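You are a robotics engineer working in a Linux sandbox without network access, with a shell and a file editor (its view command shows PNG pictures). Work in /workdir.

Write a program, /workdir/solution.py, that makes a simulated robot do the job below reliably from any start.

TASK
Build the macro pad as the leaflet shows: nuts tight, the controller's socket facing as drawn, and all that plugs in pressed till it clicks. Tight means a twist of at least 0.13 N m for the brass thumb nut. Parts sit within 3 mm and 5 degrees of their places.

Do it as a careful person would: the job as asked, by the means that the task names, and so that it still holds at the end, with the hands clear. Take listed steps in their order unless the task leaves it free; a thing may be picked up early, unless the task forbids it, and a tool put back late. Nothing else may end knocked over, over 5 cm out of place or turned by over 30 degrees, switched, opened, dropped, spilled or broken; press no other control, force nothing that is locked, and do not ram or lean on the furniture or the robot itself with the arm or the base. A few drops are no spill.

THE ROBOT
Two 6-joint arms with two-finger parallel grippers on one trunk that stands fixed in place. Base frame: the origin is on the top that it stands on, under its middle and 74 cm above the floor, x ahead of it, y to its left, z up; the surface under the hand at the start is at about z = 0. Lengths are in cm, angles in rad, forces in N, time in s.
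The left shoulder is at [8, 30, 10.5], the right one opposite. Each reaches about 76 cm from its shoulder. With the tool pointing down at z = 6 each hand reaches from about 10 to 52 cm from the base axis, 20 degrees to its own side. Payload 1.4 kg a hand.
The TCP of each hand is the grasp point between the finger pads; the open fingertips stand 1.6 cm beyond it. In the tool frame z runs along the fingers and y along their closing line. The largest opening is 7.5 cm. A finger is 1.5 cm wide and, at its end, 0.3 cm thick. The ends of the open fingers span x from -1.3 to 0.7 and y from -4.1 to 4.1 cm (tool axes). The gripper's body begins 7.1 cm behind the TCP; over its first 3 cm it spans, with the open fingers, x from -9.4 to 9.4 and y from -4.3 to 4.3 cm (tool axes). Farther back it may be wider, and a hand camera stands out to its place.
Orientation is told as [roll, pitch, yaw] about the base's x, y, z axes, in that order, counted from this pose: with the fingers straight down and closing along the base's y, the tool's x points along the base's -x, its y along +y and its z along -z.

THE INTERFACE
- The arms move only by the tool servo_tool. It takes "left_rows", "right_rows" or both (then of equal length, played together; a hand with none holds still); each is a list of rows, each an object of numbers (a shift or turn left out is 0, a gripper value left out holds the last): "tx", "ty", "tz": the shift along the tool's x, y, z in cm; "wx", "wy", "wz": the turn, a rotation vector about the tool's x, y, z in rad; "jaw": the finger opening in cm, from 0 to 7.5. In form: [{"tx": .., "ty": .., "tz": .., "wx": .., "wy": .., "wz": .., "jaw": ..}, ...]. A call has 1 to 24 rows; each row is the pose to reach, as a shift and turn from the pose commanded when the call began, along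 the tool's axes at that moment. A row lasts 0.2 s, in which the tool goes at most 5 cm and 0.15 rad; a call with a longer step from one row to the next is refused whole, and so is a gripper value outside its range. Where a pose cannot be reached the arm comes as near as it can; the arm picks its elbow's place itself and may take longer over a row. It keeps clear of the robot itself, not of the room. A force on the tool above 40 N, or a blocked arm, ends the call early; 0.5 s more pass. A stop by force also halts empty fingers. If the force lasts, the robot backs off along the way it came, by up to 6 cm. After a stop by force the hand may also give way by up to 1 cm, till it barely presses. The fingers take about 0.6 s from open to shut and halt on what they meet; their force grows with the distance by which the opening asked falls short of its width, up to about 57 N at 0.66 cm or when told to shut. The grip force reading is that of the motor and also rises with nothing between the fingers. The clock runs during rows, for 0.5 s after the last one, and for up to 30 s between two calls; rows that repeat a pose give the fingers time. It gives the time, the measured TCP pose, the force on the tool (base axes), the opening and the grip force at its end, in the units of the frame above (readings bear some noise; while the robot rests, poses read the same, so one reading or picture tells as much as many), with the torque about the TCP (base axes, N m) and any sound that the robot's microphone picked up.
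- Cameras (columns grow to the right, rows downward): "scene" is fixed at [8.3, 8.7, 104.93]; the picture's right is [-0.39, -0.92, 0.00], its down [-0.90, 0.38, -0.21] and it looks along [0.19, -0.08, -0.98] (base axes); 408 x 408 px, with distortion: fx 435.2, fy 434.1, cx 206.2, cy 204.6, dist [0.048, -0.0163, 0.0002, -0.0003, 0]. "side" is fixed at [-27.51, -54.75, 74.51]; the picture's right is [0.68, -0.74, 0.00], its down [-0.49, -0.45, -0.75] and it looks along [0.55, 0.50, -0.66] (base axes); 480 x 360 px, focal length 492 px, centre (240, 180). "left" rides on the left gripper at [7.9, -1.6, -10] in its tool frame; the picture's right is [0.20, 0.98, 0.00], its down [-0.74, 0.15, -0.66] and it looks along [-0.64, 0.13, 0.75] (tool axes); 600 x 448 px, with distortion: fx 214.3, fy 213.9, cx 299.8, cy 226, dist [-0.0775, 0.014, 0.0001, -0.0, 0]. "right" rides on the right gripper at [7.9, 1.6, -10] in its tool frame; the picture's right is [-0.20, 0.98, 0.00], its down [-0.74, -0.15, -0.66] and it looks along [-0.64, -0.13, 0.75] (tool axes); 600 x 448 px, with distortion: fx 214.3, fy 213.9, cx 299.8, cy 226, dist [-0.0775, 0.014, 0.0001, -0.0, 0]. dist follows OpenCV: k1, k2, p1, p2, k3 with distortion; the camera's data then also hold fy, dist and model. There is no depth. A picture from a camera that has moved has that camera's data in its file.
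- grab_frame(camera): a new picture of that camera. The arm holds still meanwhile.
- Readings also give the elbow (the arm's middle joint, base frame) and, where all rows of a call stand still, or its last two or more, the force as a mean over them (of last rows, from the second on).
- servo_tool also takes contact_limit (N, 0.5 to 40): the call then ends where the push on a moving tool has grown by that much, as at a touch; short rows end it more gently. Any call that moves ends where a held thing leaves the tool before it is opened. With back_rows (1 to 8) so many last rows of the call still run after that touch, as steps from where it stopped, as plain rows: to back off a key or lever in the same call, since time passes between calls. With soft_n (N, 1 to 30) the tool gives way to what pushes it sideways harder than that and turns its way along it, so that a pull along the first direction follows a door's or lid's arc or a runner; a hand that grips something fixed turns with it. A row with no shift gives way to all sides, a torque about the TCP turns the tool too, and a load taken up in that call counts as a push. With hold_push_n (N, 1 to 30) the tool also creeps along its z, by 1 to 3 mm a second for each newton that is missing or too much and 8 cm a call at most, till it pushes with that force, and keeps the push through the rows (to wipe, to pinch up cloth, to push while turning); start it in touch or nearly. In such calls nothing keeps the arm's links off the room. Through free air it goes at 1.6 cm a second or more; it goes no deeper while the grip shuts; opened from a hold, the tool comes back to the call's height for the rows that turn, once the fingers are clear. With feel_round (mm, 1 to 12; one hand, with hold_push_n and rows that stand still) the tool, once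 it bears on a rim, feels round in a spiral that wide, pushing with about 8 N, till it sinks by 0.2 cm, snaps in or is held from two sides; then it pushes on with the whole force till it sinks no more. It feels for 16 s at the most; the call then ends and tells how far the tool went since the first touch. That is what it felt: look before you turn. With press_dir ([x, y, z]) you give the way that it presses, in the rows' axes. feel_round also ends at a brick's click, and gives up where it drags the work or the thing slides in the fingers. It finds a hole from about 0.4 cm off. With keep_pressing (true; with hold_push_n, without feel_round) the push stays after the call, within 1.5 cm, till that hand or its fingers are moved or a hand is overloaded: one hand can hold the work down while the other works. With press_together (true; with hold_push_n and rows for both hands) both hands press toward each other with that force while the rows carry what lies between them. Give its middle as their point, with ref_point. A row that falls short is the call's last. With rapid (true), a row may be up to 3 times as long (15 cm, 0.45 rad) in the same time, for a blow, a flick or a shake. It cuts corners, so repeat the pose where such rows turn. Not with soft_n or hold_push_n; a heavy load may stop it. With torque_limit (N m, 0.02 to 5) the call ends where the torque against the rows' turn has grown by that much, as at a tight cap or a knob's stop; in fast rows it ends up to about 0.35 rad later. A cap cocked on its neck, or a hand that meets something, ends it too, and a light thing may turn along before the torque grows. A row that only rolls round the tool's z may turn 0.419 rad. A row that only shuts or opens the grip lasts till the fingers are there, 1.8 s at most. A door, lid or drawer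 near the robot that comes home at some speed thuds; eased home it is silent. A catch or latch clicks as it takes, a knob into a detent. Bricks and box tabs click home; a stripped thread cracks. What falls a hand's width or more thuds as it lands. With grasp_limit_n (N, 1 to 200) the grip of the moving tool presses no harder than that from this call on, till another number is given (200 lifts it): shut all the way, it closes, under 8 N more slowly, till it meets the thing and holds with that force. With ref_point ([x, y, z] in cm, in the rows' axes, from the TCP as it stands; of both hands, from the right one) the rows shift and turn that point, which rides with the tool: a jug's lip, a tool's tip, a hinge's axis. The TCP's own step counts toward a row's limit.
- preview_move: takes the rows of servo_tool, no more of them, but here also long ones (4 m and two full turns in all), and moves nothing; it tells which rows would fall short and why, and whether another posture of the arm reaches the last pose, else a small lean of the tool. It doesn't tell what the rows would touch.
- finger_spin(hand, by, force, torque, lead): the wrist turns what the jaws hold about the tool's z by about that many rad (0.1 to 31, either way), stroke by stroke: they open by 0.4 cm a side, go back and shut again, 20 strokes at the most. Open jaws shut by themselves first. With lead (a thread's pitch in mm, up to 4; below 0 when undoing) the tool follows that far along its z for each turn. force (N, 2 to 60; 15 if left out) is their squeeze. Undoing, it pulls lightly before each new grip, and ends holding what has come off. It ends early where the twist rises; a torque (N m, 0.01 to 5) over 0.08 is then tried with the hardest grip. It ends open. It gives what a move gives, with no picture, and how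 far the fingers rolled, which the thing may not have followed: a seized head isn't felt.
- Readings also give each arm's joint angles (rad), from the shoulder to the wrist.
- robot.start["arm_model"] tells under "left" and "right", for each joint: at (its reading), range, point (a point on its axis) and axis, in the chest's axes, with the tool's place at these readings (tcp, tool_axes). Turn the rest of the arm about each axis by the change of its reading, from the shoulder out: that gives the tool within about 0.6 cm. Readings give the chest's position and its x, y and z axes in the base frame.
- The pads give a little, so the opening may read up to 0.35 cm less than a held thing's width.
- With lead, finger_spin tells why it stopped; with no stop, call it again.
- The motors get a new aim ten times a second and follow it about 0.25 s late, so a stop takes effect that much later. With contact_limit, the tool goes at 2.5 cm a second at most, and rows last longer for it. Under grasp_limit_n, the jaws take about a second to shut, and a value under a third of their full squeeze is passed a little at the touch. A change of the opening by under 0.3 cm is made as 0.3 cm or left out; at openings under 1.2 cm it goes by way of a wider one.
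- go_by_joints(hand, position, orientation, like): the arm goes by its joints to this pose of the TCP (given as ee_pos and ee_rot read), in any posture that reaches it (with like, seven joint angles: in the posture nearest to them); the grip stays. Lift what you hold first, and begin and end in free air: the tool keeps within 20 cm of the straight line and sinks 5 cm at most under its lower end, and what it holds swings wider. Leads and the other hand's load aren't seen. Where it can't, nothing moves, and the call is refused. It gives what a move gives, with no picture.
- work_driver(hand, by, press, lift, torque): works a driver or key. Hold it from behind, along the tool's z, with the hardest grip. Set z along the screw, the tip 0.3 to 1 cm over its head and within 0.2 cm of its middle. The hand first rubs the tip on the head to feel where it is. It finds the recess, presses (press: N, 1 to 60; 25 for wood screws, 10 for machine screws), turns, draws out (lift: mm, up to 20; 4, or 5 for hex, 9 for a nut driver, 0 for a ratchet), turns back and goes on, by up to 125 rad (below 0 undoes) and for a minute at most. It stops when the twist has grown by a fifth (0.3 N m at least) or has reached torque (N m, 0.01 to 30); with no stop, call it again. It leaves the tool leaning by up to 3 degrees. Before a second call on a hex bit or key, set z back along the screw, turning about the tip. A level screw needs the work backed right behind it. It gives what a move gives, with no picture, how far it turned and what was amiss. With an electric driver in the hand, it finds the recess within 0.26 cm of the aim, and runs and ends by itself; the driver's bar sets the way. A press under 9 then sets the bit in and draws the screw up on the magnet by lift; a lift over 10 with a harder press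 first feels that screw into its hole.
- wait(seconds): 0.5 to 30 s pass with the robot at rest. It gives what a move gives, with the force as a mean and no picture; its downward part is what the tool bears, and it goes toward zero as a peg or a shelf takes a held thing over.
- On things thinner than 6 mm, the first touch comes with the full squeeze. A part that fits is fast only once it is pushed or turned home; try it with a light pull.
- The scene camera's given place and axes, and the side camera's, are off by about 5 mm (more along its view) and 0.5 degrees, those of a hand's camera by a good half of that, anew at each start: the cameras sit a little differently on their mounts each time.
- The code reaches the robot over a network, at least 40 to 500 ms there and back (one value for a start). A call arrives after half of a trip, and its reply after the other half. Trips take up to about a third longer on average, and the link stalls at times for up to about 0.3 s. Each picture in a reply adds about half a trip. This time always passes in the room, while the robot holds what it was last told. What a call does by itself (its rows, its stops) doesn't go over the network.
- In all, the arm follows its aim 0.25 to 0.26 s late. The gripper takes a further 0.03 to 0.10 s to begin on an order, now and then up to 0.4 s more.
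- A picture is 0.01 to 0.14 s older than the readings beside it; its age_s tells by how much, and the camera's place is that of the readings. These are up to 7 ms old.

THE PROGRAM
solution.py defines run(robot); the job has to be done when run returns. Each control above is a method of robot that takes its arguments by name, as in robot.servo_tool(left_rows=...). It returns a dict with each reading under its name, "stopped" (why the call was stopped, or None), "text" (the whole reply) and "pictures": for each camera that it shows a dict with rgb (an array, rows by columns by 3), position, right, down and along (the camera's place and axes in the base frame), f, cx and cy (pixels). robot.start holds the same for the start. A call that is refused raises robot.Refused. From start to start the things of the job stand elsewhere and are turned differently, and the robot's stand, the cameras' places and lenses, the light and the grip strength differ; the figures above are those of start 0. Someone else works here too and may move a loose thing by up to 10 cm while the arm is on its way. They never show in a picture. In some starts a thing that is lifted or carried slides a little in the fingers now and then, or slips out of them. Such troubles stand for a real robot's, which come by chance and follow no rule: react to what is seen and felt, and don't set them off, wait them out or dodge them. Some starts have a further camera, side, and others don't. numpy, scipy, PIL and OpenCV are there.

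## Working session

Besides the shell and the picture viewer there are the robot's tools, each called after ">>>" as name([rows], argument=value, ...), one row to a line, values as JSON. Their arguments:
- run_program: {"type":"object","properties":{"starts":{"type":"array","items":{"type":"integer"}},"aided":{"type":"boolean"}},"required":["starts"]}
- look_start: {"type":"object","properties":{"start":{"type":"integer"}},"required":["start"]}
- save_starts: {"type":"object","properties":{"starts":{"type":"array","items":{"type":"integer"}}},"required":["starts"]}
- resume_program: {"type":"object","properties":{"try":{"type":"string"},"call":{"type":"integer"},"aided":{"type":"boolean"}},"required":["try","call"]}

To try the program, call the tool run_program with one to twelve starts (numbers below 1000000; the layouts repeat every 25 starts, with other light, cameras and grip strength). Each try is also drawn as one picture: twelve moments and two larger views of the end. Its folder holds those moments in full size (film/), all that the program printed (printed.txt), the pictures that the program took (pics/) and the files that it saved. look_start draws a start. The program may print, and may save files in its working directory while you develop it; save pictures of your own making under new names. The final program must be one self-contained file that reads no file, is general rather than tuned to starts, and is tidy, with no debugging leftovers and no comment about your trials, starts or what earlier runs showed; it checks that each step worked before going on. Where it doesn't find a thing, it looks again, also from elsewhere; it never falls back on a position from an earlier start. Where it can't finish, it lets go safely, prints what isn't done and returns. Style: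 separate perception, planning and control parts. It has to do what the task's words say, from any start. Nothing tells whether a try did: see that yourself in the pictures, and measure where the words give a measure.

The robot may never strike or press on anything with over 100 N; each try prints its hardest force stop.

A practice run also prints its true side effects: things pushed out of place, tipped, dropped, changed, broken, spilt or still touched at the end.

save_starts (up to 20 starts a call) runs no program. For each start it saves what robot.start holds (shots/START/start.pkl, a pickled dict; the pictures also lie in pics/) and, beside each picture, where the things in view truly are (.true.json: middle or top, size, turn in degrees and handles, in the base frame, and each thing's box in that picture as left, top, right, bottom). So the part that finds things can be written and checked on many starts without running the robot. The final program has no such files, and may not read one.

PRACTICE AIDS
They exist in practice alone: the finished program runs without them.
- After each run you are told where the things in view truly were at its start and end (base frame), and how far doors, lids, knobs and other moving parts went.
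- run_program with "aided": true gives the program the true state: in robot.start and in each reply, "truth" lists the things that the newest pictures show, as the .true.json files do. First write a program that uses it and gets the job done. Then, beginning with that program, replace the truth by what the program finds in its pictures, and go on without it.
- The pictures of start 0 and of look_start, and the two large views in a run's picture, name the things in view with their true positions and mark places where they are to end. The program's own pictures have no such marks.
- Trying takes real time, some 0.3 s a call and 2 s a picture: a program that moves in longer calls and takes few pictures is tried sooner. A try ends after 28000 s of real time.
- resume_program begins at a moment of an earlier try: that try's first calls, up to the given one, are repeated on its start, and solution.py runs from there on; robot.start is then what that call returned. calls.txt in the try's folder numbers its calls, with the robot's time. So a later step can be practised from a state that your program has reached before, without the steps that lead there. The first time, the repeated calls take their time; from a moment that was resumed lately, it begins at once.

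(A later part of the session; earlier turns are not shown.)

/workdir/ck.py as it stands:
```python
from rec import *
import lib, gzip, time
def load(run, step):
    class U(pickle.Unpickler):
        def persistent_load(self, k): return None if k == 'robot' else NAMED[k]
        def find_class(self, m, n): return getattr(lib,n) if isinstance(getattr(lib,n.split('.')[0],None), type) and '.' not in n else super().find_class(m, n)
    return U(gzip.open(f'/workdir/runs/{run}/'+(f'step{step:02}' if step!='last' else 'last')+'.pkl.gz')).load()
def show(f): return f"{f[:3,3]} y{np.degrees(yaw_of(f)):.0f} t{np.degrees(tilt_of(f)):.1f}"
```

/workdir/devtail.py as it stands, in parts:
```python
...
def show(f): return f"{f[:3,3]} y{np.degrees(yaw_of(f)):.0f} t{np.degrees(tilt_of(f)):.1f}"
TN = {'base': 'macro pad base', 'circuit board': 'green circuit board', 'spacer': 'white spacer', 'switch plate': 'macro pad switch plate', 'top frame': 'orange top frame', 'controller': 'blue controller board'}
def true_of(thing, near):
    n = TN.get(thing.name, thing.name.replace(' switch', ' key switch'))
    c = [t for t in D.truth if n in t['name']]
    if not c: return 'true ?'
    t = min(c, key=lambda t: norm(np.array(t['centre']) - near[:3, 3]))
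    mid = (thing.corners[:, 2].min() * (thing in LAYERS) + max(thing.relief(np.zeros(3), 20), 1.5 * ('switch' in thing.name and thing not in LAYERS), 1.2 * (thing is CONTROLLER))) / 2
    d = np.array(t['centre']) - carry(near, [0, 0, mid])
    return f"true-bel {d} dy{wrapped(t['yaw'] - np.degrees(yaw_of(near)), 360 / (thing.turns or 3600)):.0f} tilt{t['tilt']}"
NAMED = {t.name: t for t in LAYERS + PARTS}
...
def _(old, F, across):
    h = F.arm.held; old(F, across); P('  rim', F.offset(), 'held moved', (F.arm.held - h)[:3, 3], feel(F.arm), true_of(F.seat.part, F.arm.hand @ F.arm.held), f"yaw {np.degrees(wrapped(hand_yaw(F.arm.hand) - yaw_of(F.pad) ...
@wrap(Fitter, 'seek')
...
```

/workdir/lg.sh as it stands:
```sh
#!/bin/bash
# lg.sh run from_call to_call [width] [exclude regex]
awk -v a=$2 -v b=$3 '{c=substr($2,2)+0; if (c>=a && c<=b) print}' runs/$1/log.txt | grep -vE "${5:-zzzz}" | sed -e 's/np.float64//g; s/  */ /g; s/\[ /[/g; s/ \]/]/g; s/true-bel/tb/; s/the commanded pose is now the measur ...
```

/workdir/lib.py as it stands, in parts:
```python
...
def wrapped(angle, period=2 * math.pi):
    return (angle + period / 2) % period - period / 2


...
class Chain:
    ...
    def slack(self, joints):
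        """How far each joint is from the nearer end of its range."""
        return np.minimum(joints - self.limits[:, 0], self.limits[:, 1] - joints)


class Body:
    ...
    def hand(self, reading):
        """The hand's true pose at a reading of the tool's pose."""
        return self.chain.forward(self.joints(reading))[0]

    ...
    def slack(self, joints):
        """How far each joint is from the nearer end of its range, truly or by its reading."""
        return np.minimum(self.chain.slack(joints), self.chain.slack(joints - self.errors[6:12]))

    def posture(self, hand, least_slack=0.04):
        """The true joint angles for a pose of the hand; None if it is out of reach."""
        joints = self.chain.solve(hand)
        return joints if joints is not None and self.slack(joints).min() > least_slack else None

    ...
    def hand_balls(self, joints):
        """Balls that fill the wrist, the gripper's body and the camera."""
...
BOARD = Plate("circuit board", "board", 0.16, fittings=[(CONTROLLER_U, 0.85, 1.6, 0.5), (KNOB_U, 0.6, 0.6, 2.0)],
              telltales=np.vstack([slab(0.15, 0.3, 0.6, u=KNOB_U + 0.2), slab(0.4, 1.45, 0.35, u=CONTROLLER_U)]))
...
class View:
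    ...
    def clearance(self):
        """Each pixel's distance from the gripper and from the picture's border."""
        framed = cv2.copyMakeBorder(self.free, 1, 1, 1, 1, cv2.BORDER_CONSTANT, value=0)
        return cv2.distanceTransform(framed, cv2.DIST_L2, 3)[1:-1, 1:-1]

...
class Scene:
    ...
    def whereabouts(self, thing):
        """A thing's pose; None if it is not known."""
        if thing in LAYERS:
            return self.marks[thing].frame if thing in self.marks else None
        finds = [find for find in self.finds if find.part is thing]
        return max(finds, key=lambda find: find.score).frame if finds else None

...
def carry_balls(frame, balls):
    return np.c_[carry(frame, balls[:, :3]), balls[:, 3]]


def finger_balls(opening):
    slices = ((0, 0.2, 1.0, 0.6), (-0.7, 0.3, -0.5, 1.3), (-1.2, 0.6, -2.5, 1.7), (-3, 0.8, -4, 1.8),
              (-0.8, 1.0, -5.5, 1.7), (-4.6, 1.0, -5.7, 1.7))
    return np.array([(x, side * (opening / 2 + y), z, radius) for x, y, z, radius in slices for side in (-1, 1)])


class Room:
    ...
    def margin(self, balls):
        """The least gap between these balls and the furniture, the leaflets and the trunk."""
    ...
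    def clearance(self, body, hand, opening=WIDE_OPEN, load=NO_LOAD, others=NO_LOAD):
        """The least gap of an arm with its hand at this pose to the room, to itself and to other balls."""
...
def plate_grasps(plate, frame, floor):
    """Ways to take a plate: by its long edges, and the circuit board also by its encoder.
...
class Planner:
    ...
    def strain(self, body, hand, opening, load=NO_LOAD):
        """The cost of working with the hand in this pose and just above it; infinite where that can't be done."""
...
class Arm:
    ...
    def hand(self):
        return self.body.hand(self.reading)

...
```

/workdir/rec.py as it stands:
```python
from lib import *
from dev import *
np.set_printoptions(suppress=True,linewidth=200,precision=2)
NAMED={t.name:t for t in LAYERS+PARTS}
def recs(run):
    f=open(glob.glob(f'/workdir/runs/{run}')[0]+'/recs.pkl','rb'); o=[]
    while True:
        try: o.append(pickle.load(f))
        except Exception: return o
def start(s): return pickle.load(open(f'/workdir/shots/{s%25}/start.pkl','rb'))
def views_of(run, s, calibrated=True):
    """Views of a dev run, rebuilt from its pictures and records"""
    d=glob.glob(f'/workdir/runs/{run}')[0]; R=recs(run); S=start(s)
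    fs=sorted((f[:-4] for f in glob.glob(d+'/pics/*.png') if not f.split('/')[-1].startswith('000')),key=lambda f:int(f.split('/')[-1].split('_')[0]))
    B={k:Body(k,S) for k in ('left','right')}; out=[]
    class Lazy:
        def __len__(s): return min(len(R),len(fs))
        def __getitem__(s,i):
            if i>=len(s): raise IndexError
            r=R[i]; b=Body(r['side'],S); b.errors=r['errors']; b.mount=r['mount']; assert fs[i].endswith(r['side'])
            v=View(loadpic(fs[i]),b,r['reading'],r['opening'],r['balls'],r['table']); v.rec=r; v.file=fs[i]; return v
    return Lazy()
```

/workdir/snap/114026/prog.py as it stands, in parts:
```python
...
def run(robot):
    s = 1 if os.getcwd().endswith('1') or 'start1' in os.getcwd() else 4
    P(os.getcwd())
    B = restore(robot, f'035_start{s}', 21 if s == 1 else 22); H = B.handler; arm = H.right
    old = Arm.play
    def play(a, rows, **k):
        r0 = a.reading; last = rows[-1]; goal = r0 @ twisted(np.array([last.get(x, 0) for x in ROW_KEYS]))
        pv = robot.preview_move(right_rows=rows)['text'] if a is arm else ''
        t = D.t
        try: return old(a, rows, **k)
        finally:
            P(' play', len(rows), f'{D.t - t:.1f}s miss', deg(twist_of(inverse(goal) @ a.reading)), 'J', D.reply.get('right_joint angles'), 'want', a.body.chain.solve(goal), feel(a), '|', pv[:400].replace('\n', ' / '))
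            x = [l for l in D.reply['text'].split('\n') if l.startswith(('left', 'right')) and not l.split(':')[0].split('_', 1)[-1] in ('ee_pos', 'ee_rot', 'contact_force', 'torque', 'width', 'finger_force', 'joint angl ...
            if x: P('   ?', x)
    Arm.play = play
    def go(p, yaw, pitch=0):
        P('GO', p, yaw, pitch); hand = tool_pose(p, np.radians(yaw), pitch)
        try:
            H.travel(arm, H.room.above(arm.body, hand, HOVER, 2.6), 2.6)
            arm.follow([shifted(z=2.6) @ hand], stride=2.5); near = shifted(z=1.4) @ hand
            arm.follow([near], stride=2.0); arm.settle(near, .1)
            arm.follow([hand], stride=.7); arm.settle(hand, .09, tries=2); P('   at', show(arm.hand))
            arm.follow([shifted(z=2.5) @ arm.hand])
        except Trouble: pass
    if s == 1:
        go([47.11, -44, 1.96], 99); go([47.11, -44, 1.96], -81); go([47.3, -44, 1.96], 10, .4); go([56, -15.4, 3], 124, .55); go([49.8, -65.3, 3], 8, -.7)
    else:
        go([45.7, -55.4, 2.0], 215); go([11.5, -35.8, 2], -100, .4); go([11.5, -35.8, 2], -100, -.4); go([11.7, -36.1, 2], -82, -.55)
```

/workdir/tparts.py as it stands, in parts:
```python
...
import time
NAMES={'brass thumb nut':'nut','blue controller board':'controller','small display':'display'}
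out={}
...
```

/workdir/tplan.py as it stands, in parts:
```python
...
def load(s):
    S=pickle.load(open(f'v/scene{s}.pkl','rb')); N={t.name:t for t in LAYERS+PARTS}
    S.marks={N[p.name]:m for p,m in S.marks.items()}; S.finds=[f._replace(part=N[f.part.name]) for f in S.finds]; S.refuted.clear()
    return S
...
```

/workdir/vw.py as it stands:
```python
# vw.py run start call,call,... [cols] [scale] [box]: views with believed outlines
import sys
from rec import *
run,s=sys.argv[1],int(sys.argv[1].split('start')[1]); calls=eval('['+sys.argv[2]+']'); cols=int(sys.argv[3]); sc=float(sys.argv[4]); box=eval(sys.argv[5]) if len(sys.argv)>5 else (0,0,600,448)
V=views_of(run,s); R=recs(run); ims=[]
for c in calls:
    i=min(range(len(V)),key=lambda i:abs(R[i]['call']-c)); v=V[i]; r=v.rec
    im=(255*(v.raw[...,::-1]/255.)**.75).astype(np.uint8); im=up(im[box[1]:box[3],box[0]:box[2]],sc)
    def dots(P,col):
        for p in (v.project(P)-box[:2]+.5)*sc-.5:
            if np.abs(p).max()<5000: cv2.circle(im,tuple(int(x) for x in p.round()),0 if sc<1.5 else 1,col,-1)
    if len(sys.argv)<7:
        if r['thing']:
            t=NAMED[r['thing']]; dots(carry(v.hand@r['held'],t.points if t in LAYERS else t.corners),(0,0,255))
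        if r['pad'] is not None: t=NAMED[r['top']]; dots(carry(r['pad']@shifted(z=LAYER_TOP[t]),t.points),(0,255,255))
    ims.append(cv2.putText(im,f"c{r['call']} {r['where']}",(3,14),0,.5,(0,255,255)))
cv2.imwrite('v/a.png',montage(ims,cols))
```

```bash
cd /workdir; for s in 1 4 8 12 19; do awk -v s=$s '/ take /{n=$4" "$5; sub(/ \[.*/,"",n); l=$0; sub(/.*(right|left) cost/,"",l); sub(/ at .*pitch/," p",l); sub(/ touch.*/,"",l); p=$0; sub(/[^[]*\[/,"",p); sub(/ +0\. *\].*/,"",p)} /confirm/{c=$0; sub(/.*true-bel/,"",c); sub(/tilt.*/,"",c)} / taken /{t=$0; sub(/.* taken/,"",t); sub(/gf.*held/,"",t); if (n~/switch$|display|keycap|knob|controller/ && l~/True/) print s,$2,n,p,l,"| conf",c,"|",t}' runs/035_start$s/log.txt; done | sed -e 's/  */ /g; s/\[ /[/g; s/ \]/]/g; s/true-bel/tb/; s/fit=True//' | grep -v keycap | sort -k4,4 -s | cut -c1-200; python3 vw.py 035_start12 313,322,395,491,420 5 3 "(245,170,355,290)" x
```

```text
12 c322 display 10.26 2.74 1.9 yaw 0 p 0  | conf [0.02 0.63 0.01] dy-6 | w2.85 [-0.11 0. 0.1 0. 0. 0.] tb [-0.28 0.43 0.18] dy-2 tilt11
8 c302 controller 10.67 -8.25 0.5 yaw -90 p 0  | conf [-0.12 0.07 0.] dy1 | w0.86 [-0.02 0.04 -0.1 0.34 0.03 0.46] tb [-0.01 0.04 -0.06] dy-1 tilt0
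8 c335 display 10.93 -0.61 0.3 yaw -90 p 0  | conf [0.15 -0.02 0.01] dy-2 | w1.39 [-0.03 0.07 -0.01 1.15 -0.04 0.17] tb [-0.01 -0.08 0.19] dy0 tilt4
4 c349 display 16.03 -53.07 0.0 yaw 180 p 0  | conf [0.04 0.14 0.01] dy-0 | w2.87 [0.13 -0. 0.04 0.12 -1.05 0.53] tb [0.08 0.04 0.06] dy-1 tilt180
4 c510 display 16.12 -52.92 1.1 yaw 90 p 0  | conf [0.06 0.3 0.01] dy-1 | w1.38 [-0.03 -0.08 0.09 -0.43 0.12 -0.5] tb [0.17 0.26 0.03] dy0 tilt180
4 c428 display 16.16 -53.11 0.3 yaw 90 p 0  | conf [-0.11 0.19 0.01] dy0 | w1.38 [-0.07 -0.09 0.09 -0.42 -0.06 -0.09] tb [-0.17 0.12 0.07] dy-1 tilt178
19 c316 display 17.92 -4.81 0.3 yaw 90 p 0  | conf [-0.02 0.13 0.01] dy0 | w1.36 [0.04 0.01 0.07 -1.13 0.37 -1.79] tb [-0.06 0.07 0.04] dy2 tilt5
19 c234 controller 17.98 -5.03 0.3 yaw 90 p 0  | conf [-0. 0. 0.] dy0 | w0.86 [-0.03 0.22 -0.09 0.03 -0.12 -0.01] tb [0.12 0.05 -0.04] dy0 tilt1
1 c242 display 30.71 -63.38 0.5 yaw 90 p 0  | conf [-0.33 0.11 0.01] dy0 | w1.36 [-0.04 0. 0.06 -0.47 -0.09 1.04] tb [-0.32 0.06 0.12] dy-1 tilt1
12 c296 controller 31.08 -14.95 0.3 yaw 90 p 0  | conf [-0.02 -0.04 0.] dy0 | w0.89 [-0.01 -0.07 0. 0.22 -0.09 0.24] tb [-0.06 0.09 -0.03] dy-0 tilt0
1 c648 knob 31.8 -55.77 0.0 yaw -150 p 0  | conf 1180.0 c639 confirm [-0.2 0.05 0. 0. 0. 0.] true ? [np.float64(0.96), np.float64(0.72)] | w1.83 [-0.08 -0.03 0.13 -0.02 -0.08 -0.21] true ?
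12 c395 display 32.06 -18.02 0.3 yaw 0 p 0  | conf [0.03 0.09 0.01] dy0 | w2.89 [0.18 0. -0.01 0.32 1.38 -1.62] tb [-0.06 0.08 0.09] dy2 tilt5
19 c258 display 32.36 -20.43 0.3 yaw 0 p 0  | conf [0.03 0.11 0.01] dy-0 | w2.88 [0.02 -0. 0.11 -0.34 1.07 1.85] tb [0.11 0.03 0.08] dy-1 tilt3
8 c761 knob 32.51 2.72 0.3 yaw -60 p 0  | conf 1128.5 c753 confirm [-0.06 0.04 0. 0. 0. 0.] true ? [np.float64(0.98)] | w1.87 [0.04 -0.1 0.03 -0.02 -0.08 -0.14] true ?
12 c789 knob 32.58 -1.03 0.0 yaw -60 p 0  | conf 1152.3 c779 confirm [-0.03 0.13 0. 0. 0. 0.] true ? [np.float64(0.98)] | w1.89 [0.12 -0.17 0.11 -0.03 -0.23 -0.38] true ?
4 c227 controller 33.31 -54.51 0.3 yaw 90 p 0  | conf [-0.16 0.17 0.] dy-0 | w0.88 [-0.04 0.04 -0.04 0.07 0. -0.04] tb [0.08 0.17 -0.06] dy-1 tilt1
19 c747 knob 38.03 -40.98 0.0 yaw -120 p 0  | conf 985.0 c741 confirm [-0.04 -0.02 0. 0. 0. 0.] true ? [np.float64(0.96)] | w1.87 [-0.06 -0.13 -0.08 -0.28 0.08 0.22] true ?
4 c267 display 44.51 -54. 0.5 yaw 180 p 0  | conf [-0.15 0.16 0.01] dy-1 | w2.87 [-0.06 0. 0.19 0. 0. 0.] tb [0.04 0.13 -0.12] dy-1 tilt179
1 c217 controller 6.08 -52.25 0.3 yaw -90 p 0  | conf [-0.27 0.23 0.] dy1 | w0.9 [0.03 -0.05 0.07 0.2 0. -0.39] tb [-0.33 0.16 -0.04] dy0 tilt1
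1 c285 red switch 28.99 -21.91 0.3 yaw 0 p 0  | conf [-0.3 0.02 0.05] dy0 | w1.36 [-0.05 0.02 0.12 -0.3 -0.13 2.01] tb [-0.16 -0.02 0.01] dy-2 tilt0
1 c310 yellow switch 33.72 -42.26 0.0 yaw 0 p 0  | conf [-0.26 0.11 0.05] dy-0 | w1.36 [-0.04 0. 0.07 0.16 0.15 -0.96] tb [-0.14 0.09 0.] dy1 tilt2
1 c333 green switch 17.83 -40.63 0.0 yaw 0 p 0  | conf [-0.24 0.19 0.05] dy-1 | w1.36 [-0.05 0. 0.07 0.06 -0.12 -0.43] tb [0.05 0.27 0.03] dy1 tilt1
1 c347 green switch 18.39 -40.64 0.0 yaw -90 p 0  | conf [-0.25 0.08 0.05] dy2 | w1.36 [0. 0.05 0.09 -0.15 -0.02 -0.16] tb [-0.06 0.12 0.04] dy1 tilt0
1 c361 green switch 18.54 -40.56 0.8 yaw 0 p 0  | conf [-0.22 0.18 0.05] dy-1 | w1.44 [0.06 0. 0.13 0. 0. 0.] tb [-0.21 0.07 0.19] dy0 tilt5
1 c431 green switch 32.01 -40. 0.0 yaw 0 p 0  | conf [-0.17 -0. 0.05] dy-1 | w1.36 [-0.01 0. 0.03 0. 0. 0.] tb [-0.08 0.04 0.06] dy-0 tilt0
1 c454 blue switch 24.13 -61.63 0.0 yaw 0 p 0  | conf [-0.09 0.19 0.05] dy0 | w1.44 [0.05 0. 0.13 0. 0. 0.] tb [-0.16 0.12 0.19] dy-1 tilt6
4 c588 red switch 16.98 -40.26 0.0 yaw 0 p 0  | conf [-0.02 0.19 0.05] dy-1 | w1.36 [-0.06 -0.01 -0.02 -0.21 -0.04 1.63] tb [0.22 0.15 -3.06] dy-3 tilt0
4 c651 yellow switch 12.1 -56.59 0.0 yaw -90 p 0  | conf [-0.11 0.36 0.05] dy-2 | w1.36 [0.03 0.07 0. 0.06 0.1 0.57] tb [-0.11 0.14 -2.89] dy-3 tilt0
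4 c729 yellow switch 16.29 -58.97 0.0 yaw 0 p 0  | conf [-4.32 2.45 0.05] dy41 | w1.45 [0.02 0. 0.1 0. 0. 0.] tb [-4.22 2.29 -3.2] dy41 tilt0
4 c809 yellow switch 15.97 -58.94 0.0 yaw 0 p 0  | conf [-3.95 2.56 0.05] dy40 | w1.36 [0.01 0. 0. 0.04 -0.12 -0.28] tb [-4.06 2.39 -2.84] dy41 tilt0
4 c837 green switch 13.64 -49.08 0.0 yaw 0 p 0  | conf [-0.03 0.29 0.05] dy-0 | w1.36 [0.01 -0. 0.08 -0.13 -0.12 0.82] tb [0.04 0.23 -3.08] dy-1 tilt0
4 c863 blue switch 31. -30.2 0.0 yaw 0 p 0  | conf [-0.03 0.11 0.05] dy-1 | w1.43 [0.05 -0. 0.06 -0.21 -0.03 1.44] tb [0.04 0.04 -3.22] dy-2 tilt0
4 c944 blue switch 16.06 -58.96 0.8 yaw -90 p 0  | conf [15.17 28.78 0.05] dy-35 | w1.36 [0.01 0.2 0.11 -0.21 0.13 0.75] tb [15.04 28.68 -3.08] dy-36 tilt0
8 c402 red switch 16.55 -1.22 0.1 yaw 0 p 0  | conf [0.1 -0.05 0.05] dy1 | w1.45 [0.02 -0. 0.15 -0.1 -0.13 0.71] tb [-0.04 -0.1 0.1] dy-1 tilt3
8 c480 red switch 18.15 -5.34 0.1 yaw 0 p 0  | conf [0.02 0.11 0.05] dy-1 | w1.34 [0.08 0. 0.02 0.13 -0.03 -0.78] tb [0.12 0.07 0.08] dy1 tilt1
8 c534 yellow switch 45.15 -39.87 0.7 yaw 0 p 0  | conf [-0.1 -0.12 0.05] dy-3 | w1.45 [-0.09 0. 0.05 0. 0. 0.] tb [-0.06 -0.13 0.14] dy-0 tilt2
8 c564 green switch 29.57 13.33 0.0 yaw 0 p 0  | conf [0.08 -0.03 0.05] dy0 | w1.34 [0.07 0. 0.01 0.08 -0.05 -0.49] tb [0.15 -0.07 0.02] dy0 tilt1
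8 c584 green switch 31.87 8.97 0.5 yaw -90 p 0  | conf [-0.03 0.01 0.05] dy1 | w1.34 [-0.07 0.07 -0.15 -0.14 0.02 0.34] tb [0.14 -0.05 0.09] dy-1 tilt1
8 c608 blue switch 50.26 -28.47 0.5 yaw -90 p 0  | conf [0.02 0.17 0.05] dy1 | w1.45 [0. -0.08 0.17 0. 0. 0.] tb [0.15 0.18 -0.03] dy1 tilt1
12 c420 red switch 6.62 -16.68 0.3 yaw 0 p 0  | conf [-0.09 -0.05 0.05] dy-2 | w1.33 [0.07 0. 0.1 0. 0. 0.] tb [-0.07 0.02 0.05] dy0 tilt1
12 c491 yellow switch 17.37 -48.72 0.3 yaw 90 p 0  | conf [-0.01 -0.09 0.05] dy-0 | w1.41 [-0. 0.23 0.06 0.02 0.24 -1.49] tb [0.23 0.03 0.23] dy1 tilt7
12 c573 yellow switch 32.02 -18.11 0.3 yaw 0 p 0  | conf [-0.16 0.04 0.05] dy0 | w1.37 [-0.01 0. 0.14 0. 0. 0.] tb [0.02 -0.04 -0.01] dy-0 tilt2
12 c623 green switch 31.9 -10.06 0.1 yaw 0 p 0  | conf [-0.01 -0.01 0.05] dy-1 | w1.33 [0.13 0. 0.08 0. 0. 0.] tb [-0.03 0.01 0.01] dy1 tilt0
12 c650 blue switch 29.23 -50.32 0.1 yaw 0 p 0  | conf [-0.17 -0. 0.05] dy1 | w1.44 [0.03 0. 0.16 0. 0. 0.] tb [0.01 -0.03 0.19] dy0 tilt4
19 c366 red switch 18.7 -14.77 0.3 yaw 0 p 0  | conf [-0.05 -0.02 0.05] dy-1 | w1.34 [-0.06 -0.01 0.03 -0.1 -0. 0.72] tb [0.07 0.1 0.03] dy-1 tilt1
19 c393 yellow switch 30.85 -25.24 0.3 yaw 0 p 0  | conf [0.03 0.09 0.05] dy-0 | w1.45 [0.07 -0. 0.14 -0.16 0.13 1.08] tb [0.14 0.06 0.1] dy-1 tilt1
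19 c421 green switch 12.57 -7.69 0.3 yaw 0 p 0  | conf [-0.06 -0.02 0.05] dy0 | w1.34 [0. -0. 0. -0.11 -0.24 0.69] tb [0.03 0.08 -0.04] dy-0 tilt0
19 c487 blue switch 35.91 -30.69 0.1 yaw 0 p 0  | conf [0.09 0.06 0.05] dy0 | w1.34 [-0.04 -0.02 -0.04 -0.03 -0.1 0.22] tb [0.14 0.16 0.] dy-0 tilt0
```

View /workdir/v/a.png

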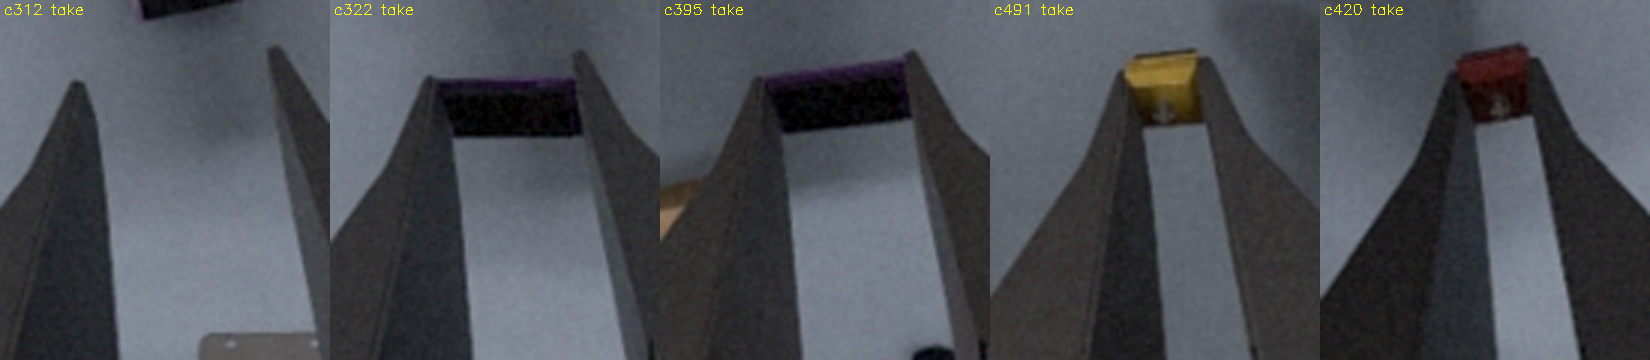

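```bash
cd /workdir; for s in 1 4 8 19; do echo "## $s"; grep -E "===== 1[2-7]|  seek|  home|  rim" runs/035_start$s/log.txt | sed -e 's/  */ /g; s/\[ /[/g; s/ \]/]/g; s/true-bel/tb/; s/(real.*//; s/gf[0-9.]* F\[[^]]*\]//; s/held moved//' | awk '/seek False/{n=split($0,a,"["); o=$2" F"; for(i=2;i<=n;i++){split(a[i],b,"[] ]"); if(i==2) z0=b[3]; o=o" "b[3]}; print o; next} {print}' | cut -c1-190 | grep -v "rim" ; done | grep -v "^c[0-9]* F 0.4 0.39 0.39" | head -90
```

```text
## 1
 414.9 c198 ===== 12 plug in the controller 
 457.5 c224 seek True 1 [0.04 0.04 0.14]
 463.1 c227 home True [-0.01 0.02 0.04] w0.9  tb [-0.43 0.19 -0.02] dy0 tilt0
 466.1 c229 ===== 13 plug in the display 
c262 F 0.62 0.63 0.62 0.62 0.61 0.37 0.58 0.6 0.6 0.39 0.59 0.59 0.61 0.6
 547.0 c272 seek True 2 [0.06 -0.03 0.42] [-0.04 0.08 0.19]
 552.6 c275 home True [-0.06 0.12 0.05] w1.36  tb [-0.17 0.18 0.06] dy-0 tilt3
 555.4 c277 ===== 14 plug in the red switch 
 587.9 c296 seek True 4 [0.01 -0.02 0.49] [-0. 0.03 0.49] [-0.1 -0.03 0.49] [0.13 0.03 0.15]
 591.5 c298 home True [0.13 0.05 0.03] w1.36  tb [-0.18 0.1 -0.04] dy-1 tilt0
 594.4 c300 ===== 15 plug in the yellow switch 
 630.6 c321 seek True 5 [-0.02 -0. 0.41] [0.18 -0.15 0.54] [0.26 0.11 0.54] [0.19 -0.03 0.5] [0.05 0.04 0.16]
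 634.2 c323 home True [0.04 0.04 0.06] w1.36  tb [-0.19 0.15 -0.06] dy2 tilt1
 637.0 c325 ===== 16 plug in the green switch 
 705.6 c369 seek True 2 [0.09 -0.04 0.44] [0.13 0.13 0.1]
 713.0 c373 home False [0.11 0.14 0.09] w1.44  tb [-0.14 0.06 -0.] dy-2 tilt5
c395 F 0.48 0.49 0.35 0.5 0.5 0.49 0.37 0.49 0.49 0.5 0.49 0.37 0.47 0.48
c417 F 0.45 0.31 0.46 0.31 0.42 0.41 0.45 0.29 0.44 0.44 0.42 0.32 0.42 0.44
 835.1 c439 seek True 1 [0.06 0.07 0.12]
 838.7 c441 home True [0.03 0.04 0.01] w1.36  tb [-0.21 0.11 -0.03] dy0 tilt0
 841.9 c443 ===== 17 plug in the blue switch 
 876.9 c465 seek True 3 [0.05 0.09 0.3] [0.08 -0.08 0.42] [0.1 0.12 0.27]
 882.5 c468 home True [0.05 0.09 0.08] w1.44  tb [-0.25 0.12 0.01] dy-1 tilt4
 920.3 c490 seek True 1 [0.09 0.01 0.15]
 924.0 c492 home True [0.07 0. 0.02] w1.68  tb [-0.13 0.17 0.05] dy1 tilt0
 950.5 c509 seek True 1 [0. 0.03 0.14]
 954.1 c511 home True [0.05 0.04 0.06] w1.68  tb [-0.15 0.14 0.] dy0 tilt0
c603 F 0.33 0.32 0.3 0.3 0.3 0.34 0.32 0.33 0.32 0.3 0.31 0.32 0.31 0.33
1131.5 c611 seek True 1 [0.09 0.1 0.12]
1135.0 c613 home True [0.12 0.04 -0.09] w1.68  true ?
1213.7 c658 seek True 2 [0.05 0.01 0.92] [0.08 0.12 0.27]
1219.1 c661 home True [0. 0.07 0.13] w1.83  true ?
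## 4
 311.1 c205 ===== 12 plug in the controller 
 347.8 c236 seek True 1 [0.01 0.14 0.24]
 352.0 c239 home True [-0. 0.13 0.04] w0.88  tb [-0.12 0.23 0.15] dy-0 tilt0
 354.2 c241 ===== 13 plug in the display 
c309 F 0.4 0.4 0.39 0.39 0.41 0.38 0.39 0.42 0.39 0.39 0.4 0.38 0.37 0.37
c331 F 0.39 0.39 0.38 0.39 0.36 0.38 0.38 0.36 0.38 0.38 0.38 0.39 0.37 0.38
c370 F 0.38 0.36 0.38 0.36 0.35 0.37 0.37 0.37 0.36 0.34 0.37 0.36 0.37 0.36
c390 F 0.39 0.37 0.4 0.37 0.38 0.4 0.37 0.41 0.38 0.36 0.39 0.37 0.4 0.39
c410 F 0.4 0.37 0.36 0.36 0.39 0.36 0.4 0.37 0.4 0.36 0.37 0.37 0.37 0.39
c450 F 0.4 0.39 0.4 0.4 0.39 0.4 0.4 0.41 0.41 0.39 0.37 0.38 0.38 0.39
c472 F 0.4 0.4 0.39 0.4 0.4 0.39 0.39 0.41 0.38 0.38 0.38 0.38 0.41 0.4
c494 F 0.37 0.37 0.39 0.37 0.35 0.36 0.36 0.36 0.36 0.37 0.35 0.37 0.34 0.36
c531 F 0.36 0.35 0.39 0.35 0.37 0.37 0.37 0.33 0.37 0.34 0.35 0.34 0.36 0.36
c553 F 0.38 0.39 0.39 0.39 0.37 0.38 0.39 0.38 0.39 0.38 0.4 0.39 0.37 0.37
c573 F 0.37 0.36 0.37 0.34 0.37 0.37 0.35 0.37 0.36 0.35 0.34 0.35 0.36 0.35
 852.0 c573 ===== 14 plug in the red switch 
c610 F 0.52 0.34 0.5 0.49 0.51 0.37 0.5 0.36 0.49 0.49 0.5 0.41 0.35 0.49
c630 F 0.5 0.51 0.52 0.51 0.51 0.49 0.48 0.5 0.52 0.38 0.49 0.4 0.51 0.52
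 947.4 c639 seek True 1 [0. 0.05 0.17]
 950.2 c641 home True [0.02 0.02 0.04] w1.36  tb [11.88 10.81 -1.05] dy12 tilt0
 952.8 c643 ===== 15 plug in the yellow switch 
c671 F 0.48 0.46 0.37 0.46 0.37 0.48 0.49 0.34 0.46 0.48 0.46 0.49 0.35 0.51
c693 F 0.5 0.48 0.49 0.49 0.49 0.48 0.48 0.48 0.5 0.5 0.48 0.48 0.48 0.49
c713 F 0.5 0.46 0.47 0.47 0.36 0.45 0.51 0.48 0.37 0.47 0.49 0.38 0.48 0.48
c750 F 0.46 0.44 0.33 0.43 0.4 0.45 0.44 0.45 0.34 0.45 0.42 0.43 0.44 0.47
c772 F 0.51 0.49 0.51 0.51 0.5 0.48 0.51 0.51 0.54 0.48 0.53 0.5 0.49 0.5
c794 F 0.49 0.37 0.37 0.47 0.48 0.5 0.47 0.36 0.51 0.48 0.36 0.52 0.55 0.49
1218.1 c821 seek True 4 [-0.08 0.08 0.5] [0.07 -0.04 0.31] [0.06 -0.03 0.29] [0.1 0.03 0.25]
1220.9 c823 home True [0.13 0.01 0.02] w1.36  tb [6.31 -3.49 -1.02] dy40 tilt0
1223.5 c825 ===== 16 plug in the green switch 
1257.1 c849 seek True 6 [0.12 0.07 0.5] [-0.01 0.08 0.5] [0.13 -0.01 0.51] [-0.04 -0.06 0.51] [0.1 -0.09 0.51] [-0.19 -0.01 0.16]
1259.9 c851 home True [-0.17 -0.01 0.02] w1.36  tb [7.51 5.56 -1.02] dy26 tilt0
1262.5 c853 ===== 17 plug in the blue switch 
c885 F 0.49 0.38 0.48 0.36 0.36 0.39 0.51 0.5 0.37 0.4 0.48 0.5 0.4 0.49
c904 F 0.42 0.5 0.41 0.5 0.41 0.51 0.49 0.51 0.49 0.51 0.5 0.37 0.49 0.29
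c925 F 0.35 0.51 0.41 0.52 0.51 0.42 0.53 0.52 0.36 0.38 0.51 0.5 0.51 0.41
1413.2 c954 seek True 2 [-0.03 0.14 0.49] [0.11 -0.05 0.14]
1416.0 c956 home True [0.11 -0.08 0.03] w1.36  tb [24.4 26.33 -1.04] dy-41 tilt0
1439.9 c974 seek True 1 [0.08 0.04 0.14]
1442.7 c976 home True [0.12 -0.02 0.04] w1.67  tb [5.25 30.57 -2.2] dy15 tilt0
c1012 F 0.36 0.51 0.36 0.35 0.35 0.55 0.35 0.51 0.35 0.36 0.36 0.36 0.34 0.36
1506.3 c1021 seek True 1 [0.12 0.01 0.16]
1509.0 c1023 home True [0.1 0.01 0.06] w1.67  tb [17.36 29.64 -2.19] dy-40 tilt0
1532.3 c1040 seek True 1 [0.08 -0.02 0.17]
1535.2 c1042 home True [0.09 -0.01 0.03] w1.67  true ?
c1076 F 0.32 0.31 0.33 0.32 0.32 0.33 0.32 0.34 0.33 0.34 0.34 0.34 0.34 0.33
1594.4 c1085 seek True 1 [0.12 -0.06 0.16]
1597.2 c1087 home True [0.12 -0.08 0.04] w1.67  true ?
## 8
 462.2 c284 ===== 12 plug in the controller 
 518.4 c320 seek True 12 [0. 0.2 0.51] [-0.04 -0.02 0.49] [0.12 -0. 0.51] [-0.1 0.03 0.52] [-0.02 -0.07 0.48] [-0.04 0.03 0.49] [0.1 -0.06 0.49] [0.11 0.12 0.49] [-0.07 -0.03 0.5] [-0.06 -0.
 522.8 c323 home True [0.04 -0.14 -0.04] w0.86  tb [0.27 0.01 0.12] dy1 tilt0
 525.3 c325 ===== 13 plug in the display 
c356 F 0.34 0.36 0.33 0.35 0.36 0.38 0.34 0.39 0.38 0.36 0.34 0.34 0.39 0.36
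c376 F 0.38 0.39 0.38 0.39 0.4 0.41 0.39 0.38 0.38 0.38 0.41 0.39 0.4 0.37
 620.5 c386 seek True 4 [0.06 -0.06 0.41] [0.06 -0.2 0.42] [-0.07 -0.13 0.38] [-0.13 0.02 0.19]
```

```bash
cd /workdir; cat > t4.py <<'E'
from rec import *
for s in (1,8,12,19):
    R=recs(f'035_start{s}'); last={}
    for r in R:
        for t in r['truth']: last[t['name']]=t
    b=last['macro pad base']; print(s, b['yaw'], [(n[:9].replace('key ',''),round(wrapped(t['yaw']-b['yaw'],90),1),t['tilt'],t['centre'][2]) for n,t in last.items() if 'nut' not in n and n!='macro pad base'])
print(last['small display'])
E
python3 t4.py; grep "=====" runs/035_start19/log.txt | sed -n 13,18p; ./lg.sh 035_start1 326 350 200; ./lg.sh 035_start19 590 690 150 "in hand|heard"
```

```text
1 -90.0 [('cork shee', 0.0, 0, 1.0), ('green cir', 0.0, 0, 2.1), ('white spa', 0.0, 0, 1.3), ('macro pad', 0.0, 0, 1.6), ('orange to', 0.0, 0, 1.9), ('blue cont', 0.0, 0, 1.8), ('small dis', -1.0, 0, 2.6), ('red s', -1.0, 0, 2.0), ('yellow ke', 0.0, 0, 2.0), ('green key', 0.0, 0, 2.0), ('blue ', 0.0, 0, 2.0), ('red keyca', 0.0, 0, 3.0), ('yellow ke', 0.0, 0, 3.0)]
8 -99.0 [('cork shee', 0.0, 0, 1.0), ('green cir', 0.0, 0, 2.1), ('white spa', 0.0, 0, 1.3), ('macro pad', 0.0, 0, 1.6), ('orange to', 0.0, 0, 1.9), ('blue cont', 0.0, 0, 1.8), ('small dis', -1.0, 0, 2.6), ('red s', 0.0, 0, 2.0), ('yellow ke', 0.0, 0, 2.0), ('green key', 0.0, 0, 2.0), ('blue ', 0.0, 0, 2.0), ('red keyca', -1.0, 0, 3.0), ('yellow ke', -1.0, 0, 3.0)]
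12 -94.0 [('cork shee', 0.0, 0, 1.0), ('green cir', 0.0, 0, 2.1), ('white spa', 0.0, 0, 1.3), ('macro pad', 0.0, 0, 1.6), ('orange to', -1.0, 0, 1.9), ('blue cont', -1.0, 0, 1.8), ('small dis', 2.0, 0, 2.6), ('red s', 0.0, 0, 2.0), ('green key', 0.0, 0, 2.0), ('blue ', 0.0, 0, 2.0), ('red keyca', -2.0, 0, 3.0), ('yellow ke', -1.0, 0, 3.0), ('green key', 6.0, 0, 0.6), ('yellow ke', -1.0, 0, 2.0)]
19 -90.0 [('cork shee', 0.0, 0, 1.0), ('green cir', 0.0, 0, 2.1), ('white spa', 0.0, 0, 1.3), ('macro pad', 0.0, 0, 1.6), ('orange to', 0.0, 0, 1.9), ('blue cont', 0.0, 0, 1.8), ('small dis', 2.0, 0, 2.6), ('red s', -1.0, 0, 2.0), ('yellow ke', -2.0, 0, 2.0), ('green key', -1.0, 0, 2.0), ('blue ', 0.0, 0, 2.0), ('red keyca', 1.0, 0, 3.0), ('green key', -2.0, 0, 0.6), ('yellow ke', -1.0, 0, 3.0)]
{'name': 'small display', 'centre': [24.2, -12.2, 2.6], 'size': [1.5, 3.0, 1.0], 'yaw': -88.0, 'tilt': 0, 'foot_top_z': [2.1, 3.0]}
 295.4 c198 ===== 12 plug in the controller (real 409 s, cpu 24)
 355.4 c247 ===== 13 plug in the display (real 499 s, cpu 25)
 493.6 c353 ===== 14 plug in the red switch (real 879 s, cpu 28)
 526.9 c381 ===== 15 plug in the yellow switch (real 950 s, cpu 28)
 560.5 c409 ===== 16 plug in the green switch (real 1079 s, cpu 29)
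 660.8 c478 ===== 17 plug in the blue switch (real 1342 s, cpu 31)
 640.4 c327 confirm [-0.01 -0.07 0. 0. 0. 0.08] tb [-0.24 0.19 0.05] dy-1 tilt0 [(0.98)]
 648.7 c333 in hand ok 14/16 [0.21 0. 0. -0.06 -0.12 0.43] tb [0.05 0.27 0.03] dy1 tilt1
 648.7 c333 taken w1.36 gf52.6 F[-0.3, -0.2, -0.9] held [-0.05 0. 0.07 0.06 -0.12 -0.43] tb [0.05 0.27 0.03] dy1 tilt1
 651.3 c334 ! ['stopped in row 4 (right hand): the held thing left the tool; ']
 651.3 c334 TROUBLE the green switch has slipped ['insert', 'touch_rim', 'travel', 'follow', 'play']
 651.3 c334 held [19.63 -40.24 6.52] y43 t0.2 tb [-1.43 -0.36 -6.47] dy-13 tilt0 w0.0 gf40.9 F[-0.7, -0.6, -1.0]
 654.4 c337 search green switch 1 views: [18.39 -40.64 0.] y30 t0.0 tb [-0.19 0.04 0.05] dy0 tilt0
 654.4 c337 take green switch [18.39 -40.64 0.] y30 t0.0 right cost 0.0 yaw -90 at [0. 0. 2.34] pitch 0 fit=True touch=False
 659.5 c339 confirm [0.03 -0.07 0. 0. 0. -1.47] tb [-0.25 0.08 0.05] dy2 tilt0 [(0.97)]
 670.4 c347 in hand ok 11/16 [0.02 0. -0. -0.02 -0.15 0.16] tb [-0.06 0.12 0.04] dy1 tilt0
 670.4 c347 taken w1.36 gf52.7 F[0.1, -0.1, -0.6] held [0. 0.05 0.09 -0.15 -0.02 -0.16] tb [-0.06 0.12 0.04] dy1 tilt0
 672.9 c348 ! ['stopped in row 5 (right hand): the held thing left the tool; ']
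 672.9 c348 TROUBLE the green switch has slipped ['insert', 'touch_rim', 'travel', 'follow', 'play']
 672.9 c348 held [19.11 -40.31 6.57] y52 t0.1 tb [-0.71 -0.19 -6.52] dy-14 tilt0 w0.0 gf41.1 F[-1.6, 0.7, -1.4]
 796.3 c590 pad 103/138 good=True [0. 0.04 -0.12 -0.01]
 796.3 c590 rim [-0.11 0.3 0.33] held moved [0.01 -0.08 -0.] w1.66 gf57.7 F[-0.2, -0.2, 4.9] true ? yaw -180
 798.6 c591 seek True 1 [-0.14 -0.06 0.16]
 801.3 c593 home True [-0.17 -0.02 0.04] w1.66 gf58.0 F[0.4, -0.1, 4.0] true ?
 803.9 c595 ===== 21 plug in the blue keycap (real 1670 s, cpu 35)
 803.9 c595 take blue keycap [8.97 -11.97 0.] y-4 t0.0 right cost 0.1 yaw 0 at [0. 0. 1.96] pitch 0 fit=True touch=False
 807.7 c597 confirm [-0.02 -0.06 0. 0. 0. 0.69] true ? [(0.95)]
 815.6 c606 taken w1.68 gf58.0 F[-0.4, -0.4, -0.9] held [0.1 -0.02 0.1 0.02 0.01 -0.07] true ?
 819.6 c608 pad 128/152 good=False NO
 819.6 c608 TROUBLE the pad is not where it was [ 'plug', 'insert', 'touch_rim', 'see_pad']
 819.6 c608 held [24.5 -20.36 4.85] y-90 t0.3 true ? w1.68 gf57.7 F[-1.6, -0.1, 0.0]
 819.6 c608 put blue keycap [32. -21. 0.] y-90 t0.0
 827.6 c614 put [32.11 -21.02 0.] y-90 t0.0 true ?
 827.6 c614 search top frame 1 views: None
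 833.6 c618 tour 2 views
 833.6 c618 search top frame 2 views: [24.24 -18.01 2.16] y90 t0.4 tb [-0.04 0.01 -0.11] dy0 tilt0
 833.6 c618 take blue keycap [32.11 -21.02 0.] y-90 t0.0 right cost 0.1 yaw 0 at [0. 0. 1.96] pitch 0 fit=True touch=False
 837.7 c620 confirm [-0.14 -0.14 0. 0. 0. -0.09] true ? [(0.94)]
 846.4 c630 taken w1.68 gf57.9 F[-2.2, 0.5, -1.4] held [0.07 -0.02 0.07 -0.06 0.03 0.51] true ?
 848.0 c632 pad 129/156 good=False NO
 848.0 c632 TROUBLE the pad is not where it was [ 'plug', 'insert', 'touch_rim', 'see_pad']
 848.0 c632 held [24.47 -20.4 4.82] y-90 t0.7 true ? w1.68 gf57.4 F[1.8, 0.6, 1.3]
 848.0 c632 put blue keycap [32. -21. 0.] y-90 t0.0
 856.3 c638 put [32.02 -21. 0.] y-91 t0.0 true ?
 856.3 c638 search top frame 1 views: None
 861.6 c642 tour 2 views
 861.6 c642 search top frame 2 views: [24.23 -17.93 2.08] y90 t0.3 tb [-0.03 -0.07 -0.03] dy0 tilt0
 861.6 c642 take blue keycap [32.02 -21. 0.] y-91 t0.0 right cost 0.9 yaw 180 at [0. 0. 1.96] pitch 0 fit=True touch=False
 866.2 c644 confirm [-0.09 0.06 0. 0. 0. -0.26] true ? [(0.95)]
 875.1 c654 taken w1.66 gf57.7 F[1.4, 1.2, -0.5] held [-0.08 -0. 0.06 0.03 -0.02 0.03] true ?
 881.8 c657 pad 128/152 good=False [0.01 0.01 -0.13 0.43]
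 887.0 c663 pad 114/143 good=False NO
 887.0 c663 TROUBLE the pad is not where it was [ 'plug', 'insert', 'touch_rim', 'see_pad']
 887.0 c663 held [24.78 -20.65 2.66] y92 t0.2 true ? w1.66 gf58.6 F[1.5, 0.0, 2.9]
 887.0 c663 put blue keycap [32. -21. 0.] y92 t0.0
 894.8 c669 put [32.08 -21.04 0.] y92 t0.0 true ?
 894.8 c669 search top frame 1 views: None
 900.9 c673 tour 2 views
 900.9 c673 search top frame 2 views: [24.32 -18.02 2.16] y90 t0.6 tb [-0.12 0.02 -0.11] dy0 tilt0
 900.9 c673 take blue keycap [32.08 -21.04 0.] y92 t0.0 right cost 1.7 yaw -90 at [0. 0. 1.96] pitch 0 fit=True touch=False
 903.4 c675 confirm [0.24 -0.14 0. 0. 0. -1.12] true ? [(0.95)]
 912.8 c686 taken w1.68 gf58.1 F[-0.3, 0.3, 0.4] held [0. -0.1 0.21 -0.01 0.09 0.33] true ?
 916.5 c688 pad 127/153 good=False NO
 916.5 c688 TROUBLE the pad is not where it was [ 'plug', 'insert', 'touch_rim', 'see_pad']
 916.5 c688 held [24.59 -20.4 4.85] y-0 t0.5 true ? w1.68 gf57.9 F[1.4, 0.6, 1.1]
 916.5 c688 put blue keycap [32. -21. 0.] y-0 t0.0
```

```bash
cd /workdir; python3 vw.py 035_start19 608,657,688 3 1.3 "(100,0,500,400)"; cat > t4.py <<'E'
from ck import *
from tplan import desc
B=load('035_start20',3); S=B.scene; P=B.planner; R=B.handler.room; f=S.whereabouts(BOARD); print(show(f), S.table_end)
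b=B.handler.right.body
for g in plate_grasps(BOARD,f,lambda p:0*p[...,2]):
    h=f@g.hand; j=b.posture(h)
    if j is not None:
        whole=np.vstack([b.hand_balls(j),carry_balls(h,finger_balls(g.opening))])
        print(np.degrees(g.yaw).round(), g.hand[:3,3], round(g.cost,1), b.slack(j).min().round(2), round(R.margin(whole),2), round(R.clearance(b,h,g.opening),2), P.strain(b,h,g.opening))
E
python3 t4.py | head -40
```

```text
[ 24.9 -74.    0.8] y-177 t15.3 -81.0
0.0 [0.6 0.  1.8] 7.5 0.05 -2.89 -2.89 inf
0.0 [-1.   0.   1.8] 8.0 0.07 -2.25 -2.25 inf
0.0 [-2.6  0.   1.8] 8.5 0.09 -2.15 -2.15 inf
0.0 [-4.2  0.   1.8] 9.0 0.1 -2.03 -2.03 inf
0.0 [0.7 0.  1.7] 8.0 0.13 -3.36 -3.36 inf
0.0 [-0.9  0.   1.7] 8.5 0.16 -2.47 -2.47 inf
0.0 [2.3 0.  1.7] 8.5 0.09 -3.78 -3.78 inf
0.0 [-2.5  0.   1.7] 9.0 0.2 -1.88 -1.88 inf
0.0 [3.9 0.  1.7] 9.0 0.06 -3.84 -3.84 inf
0.0 [-4.1  0.   1.7] 9.5 0.22 -1.68 -1.68 inf
90.0 [ 5.4 -0.6  1.8] 2.0 0.36 -0.24 -0.24 inf
```

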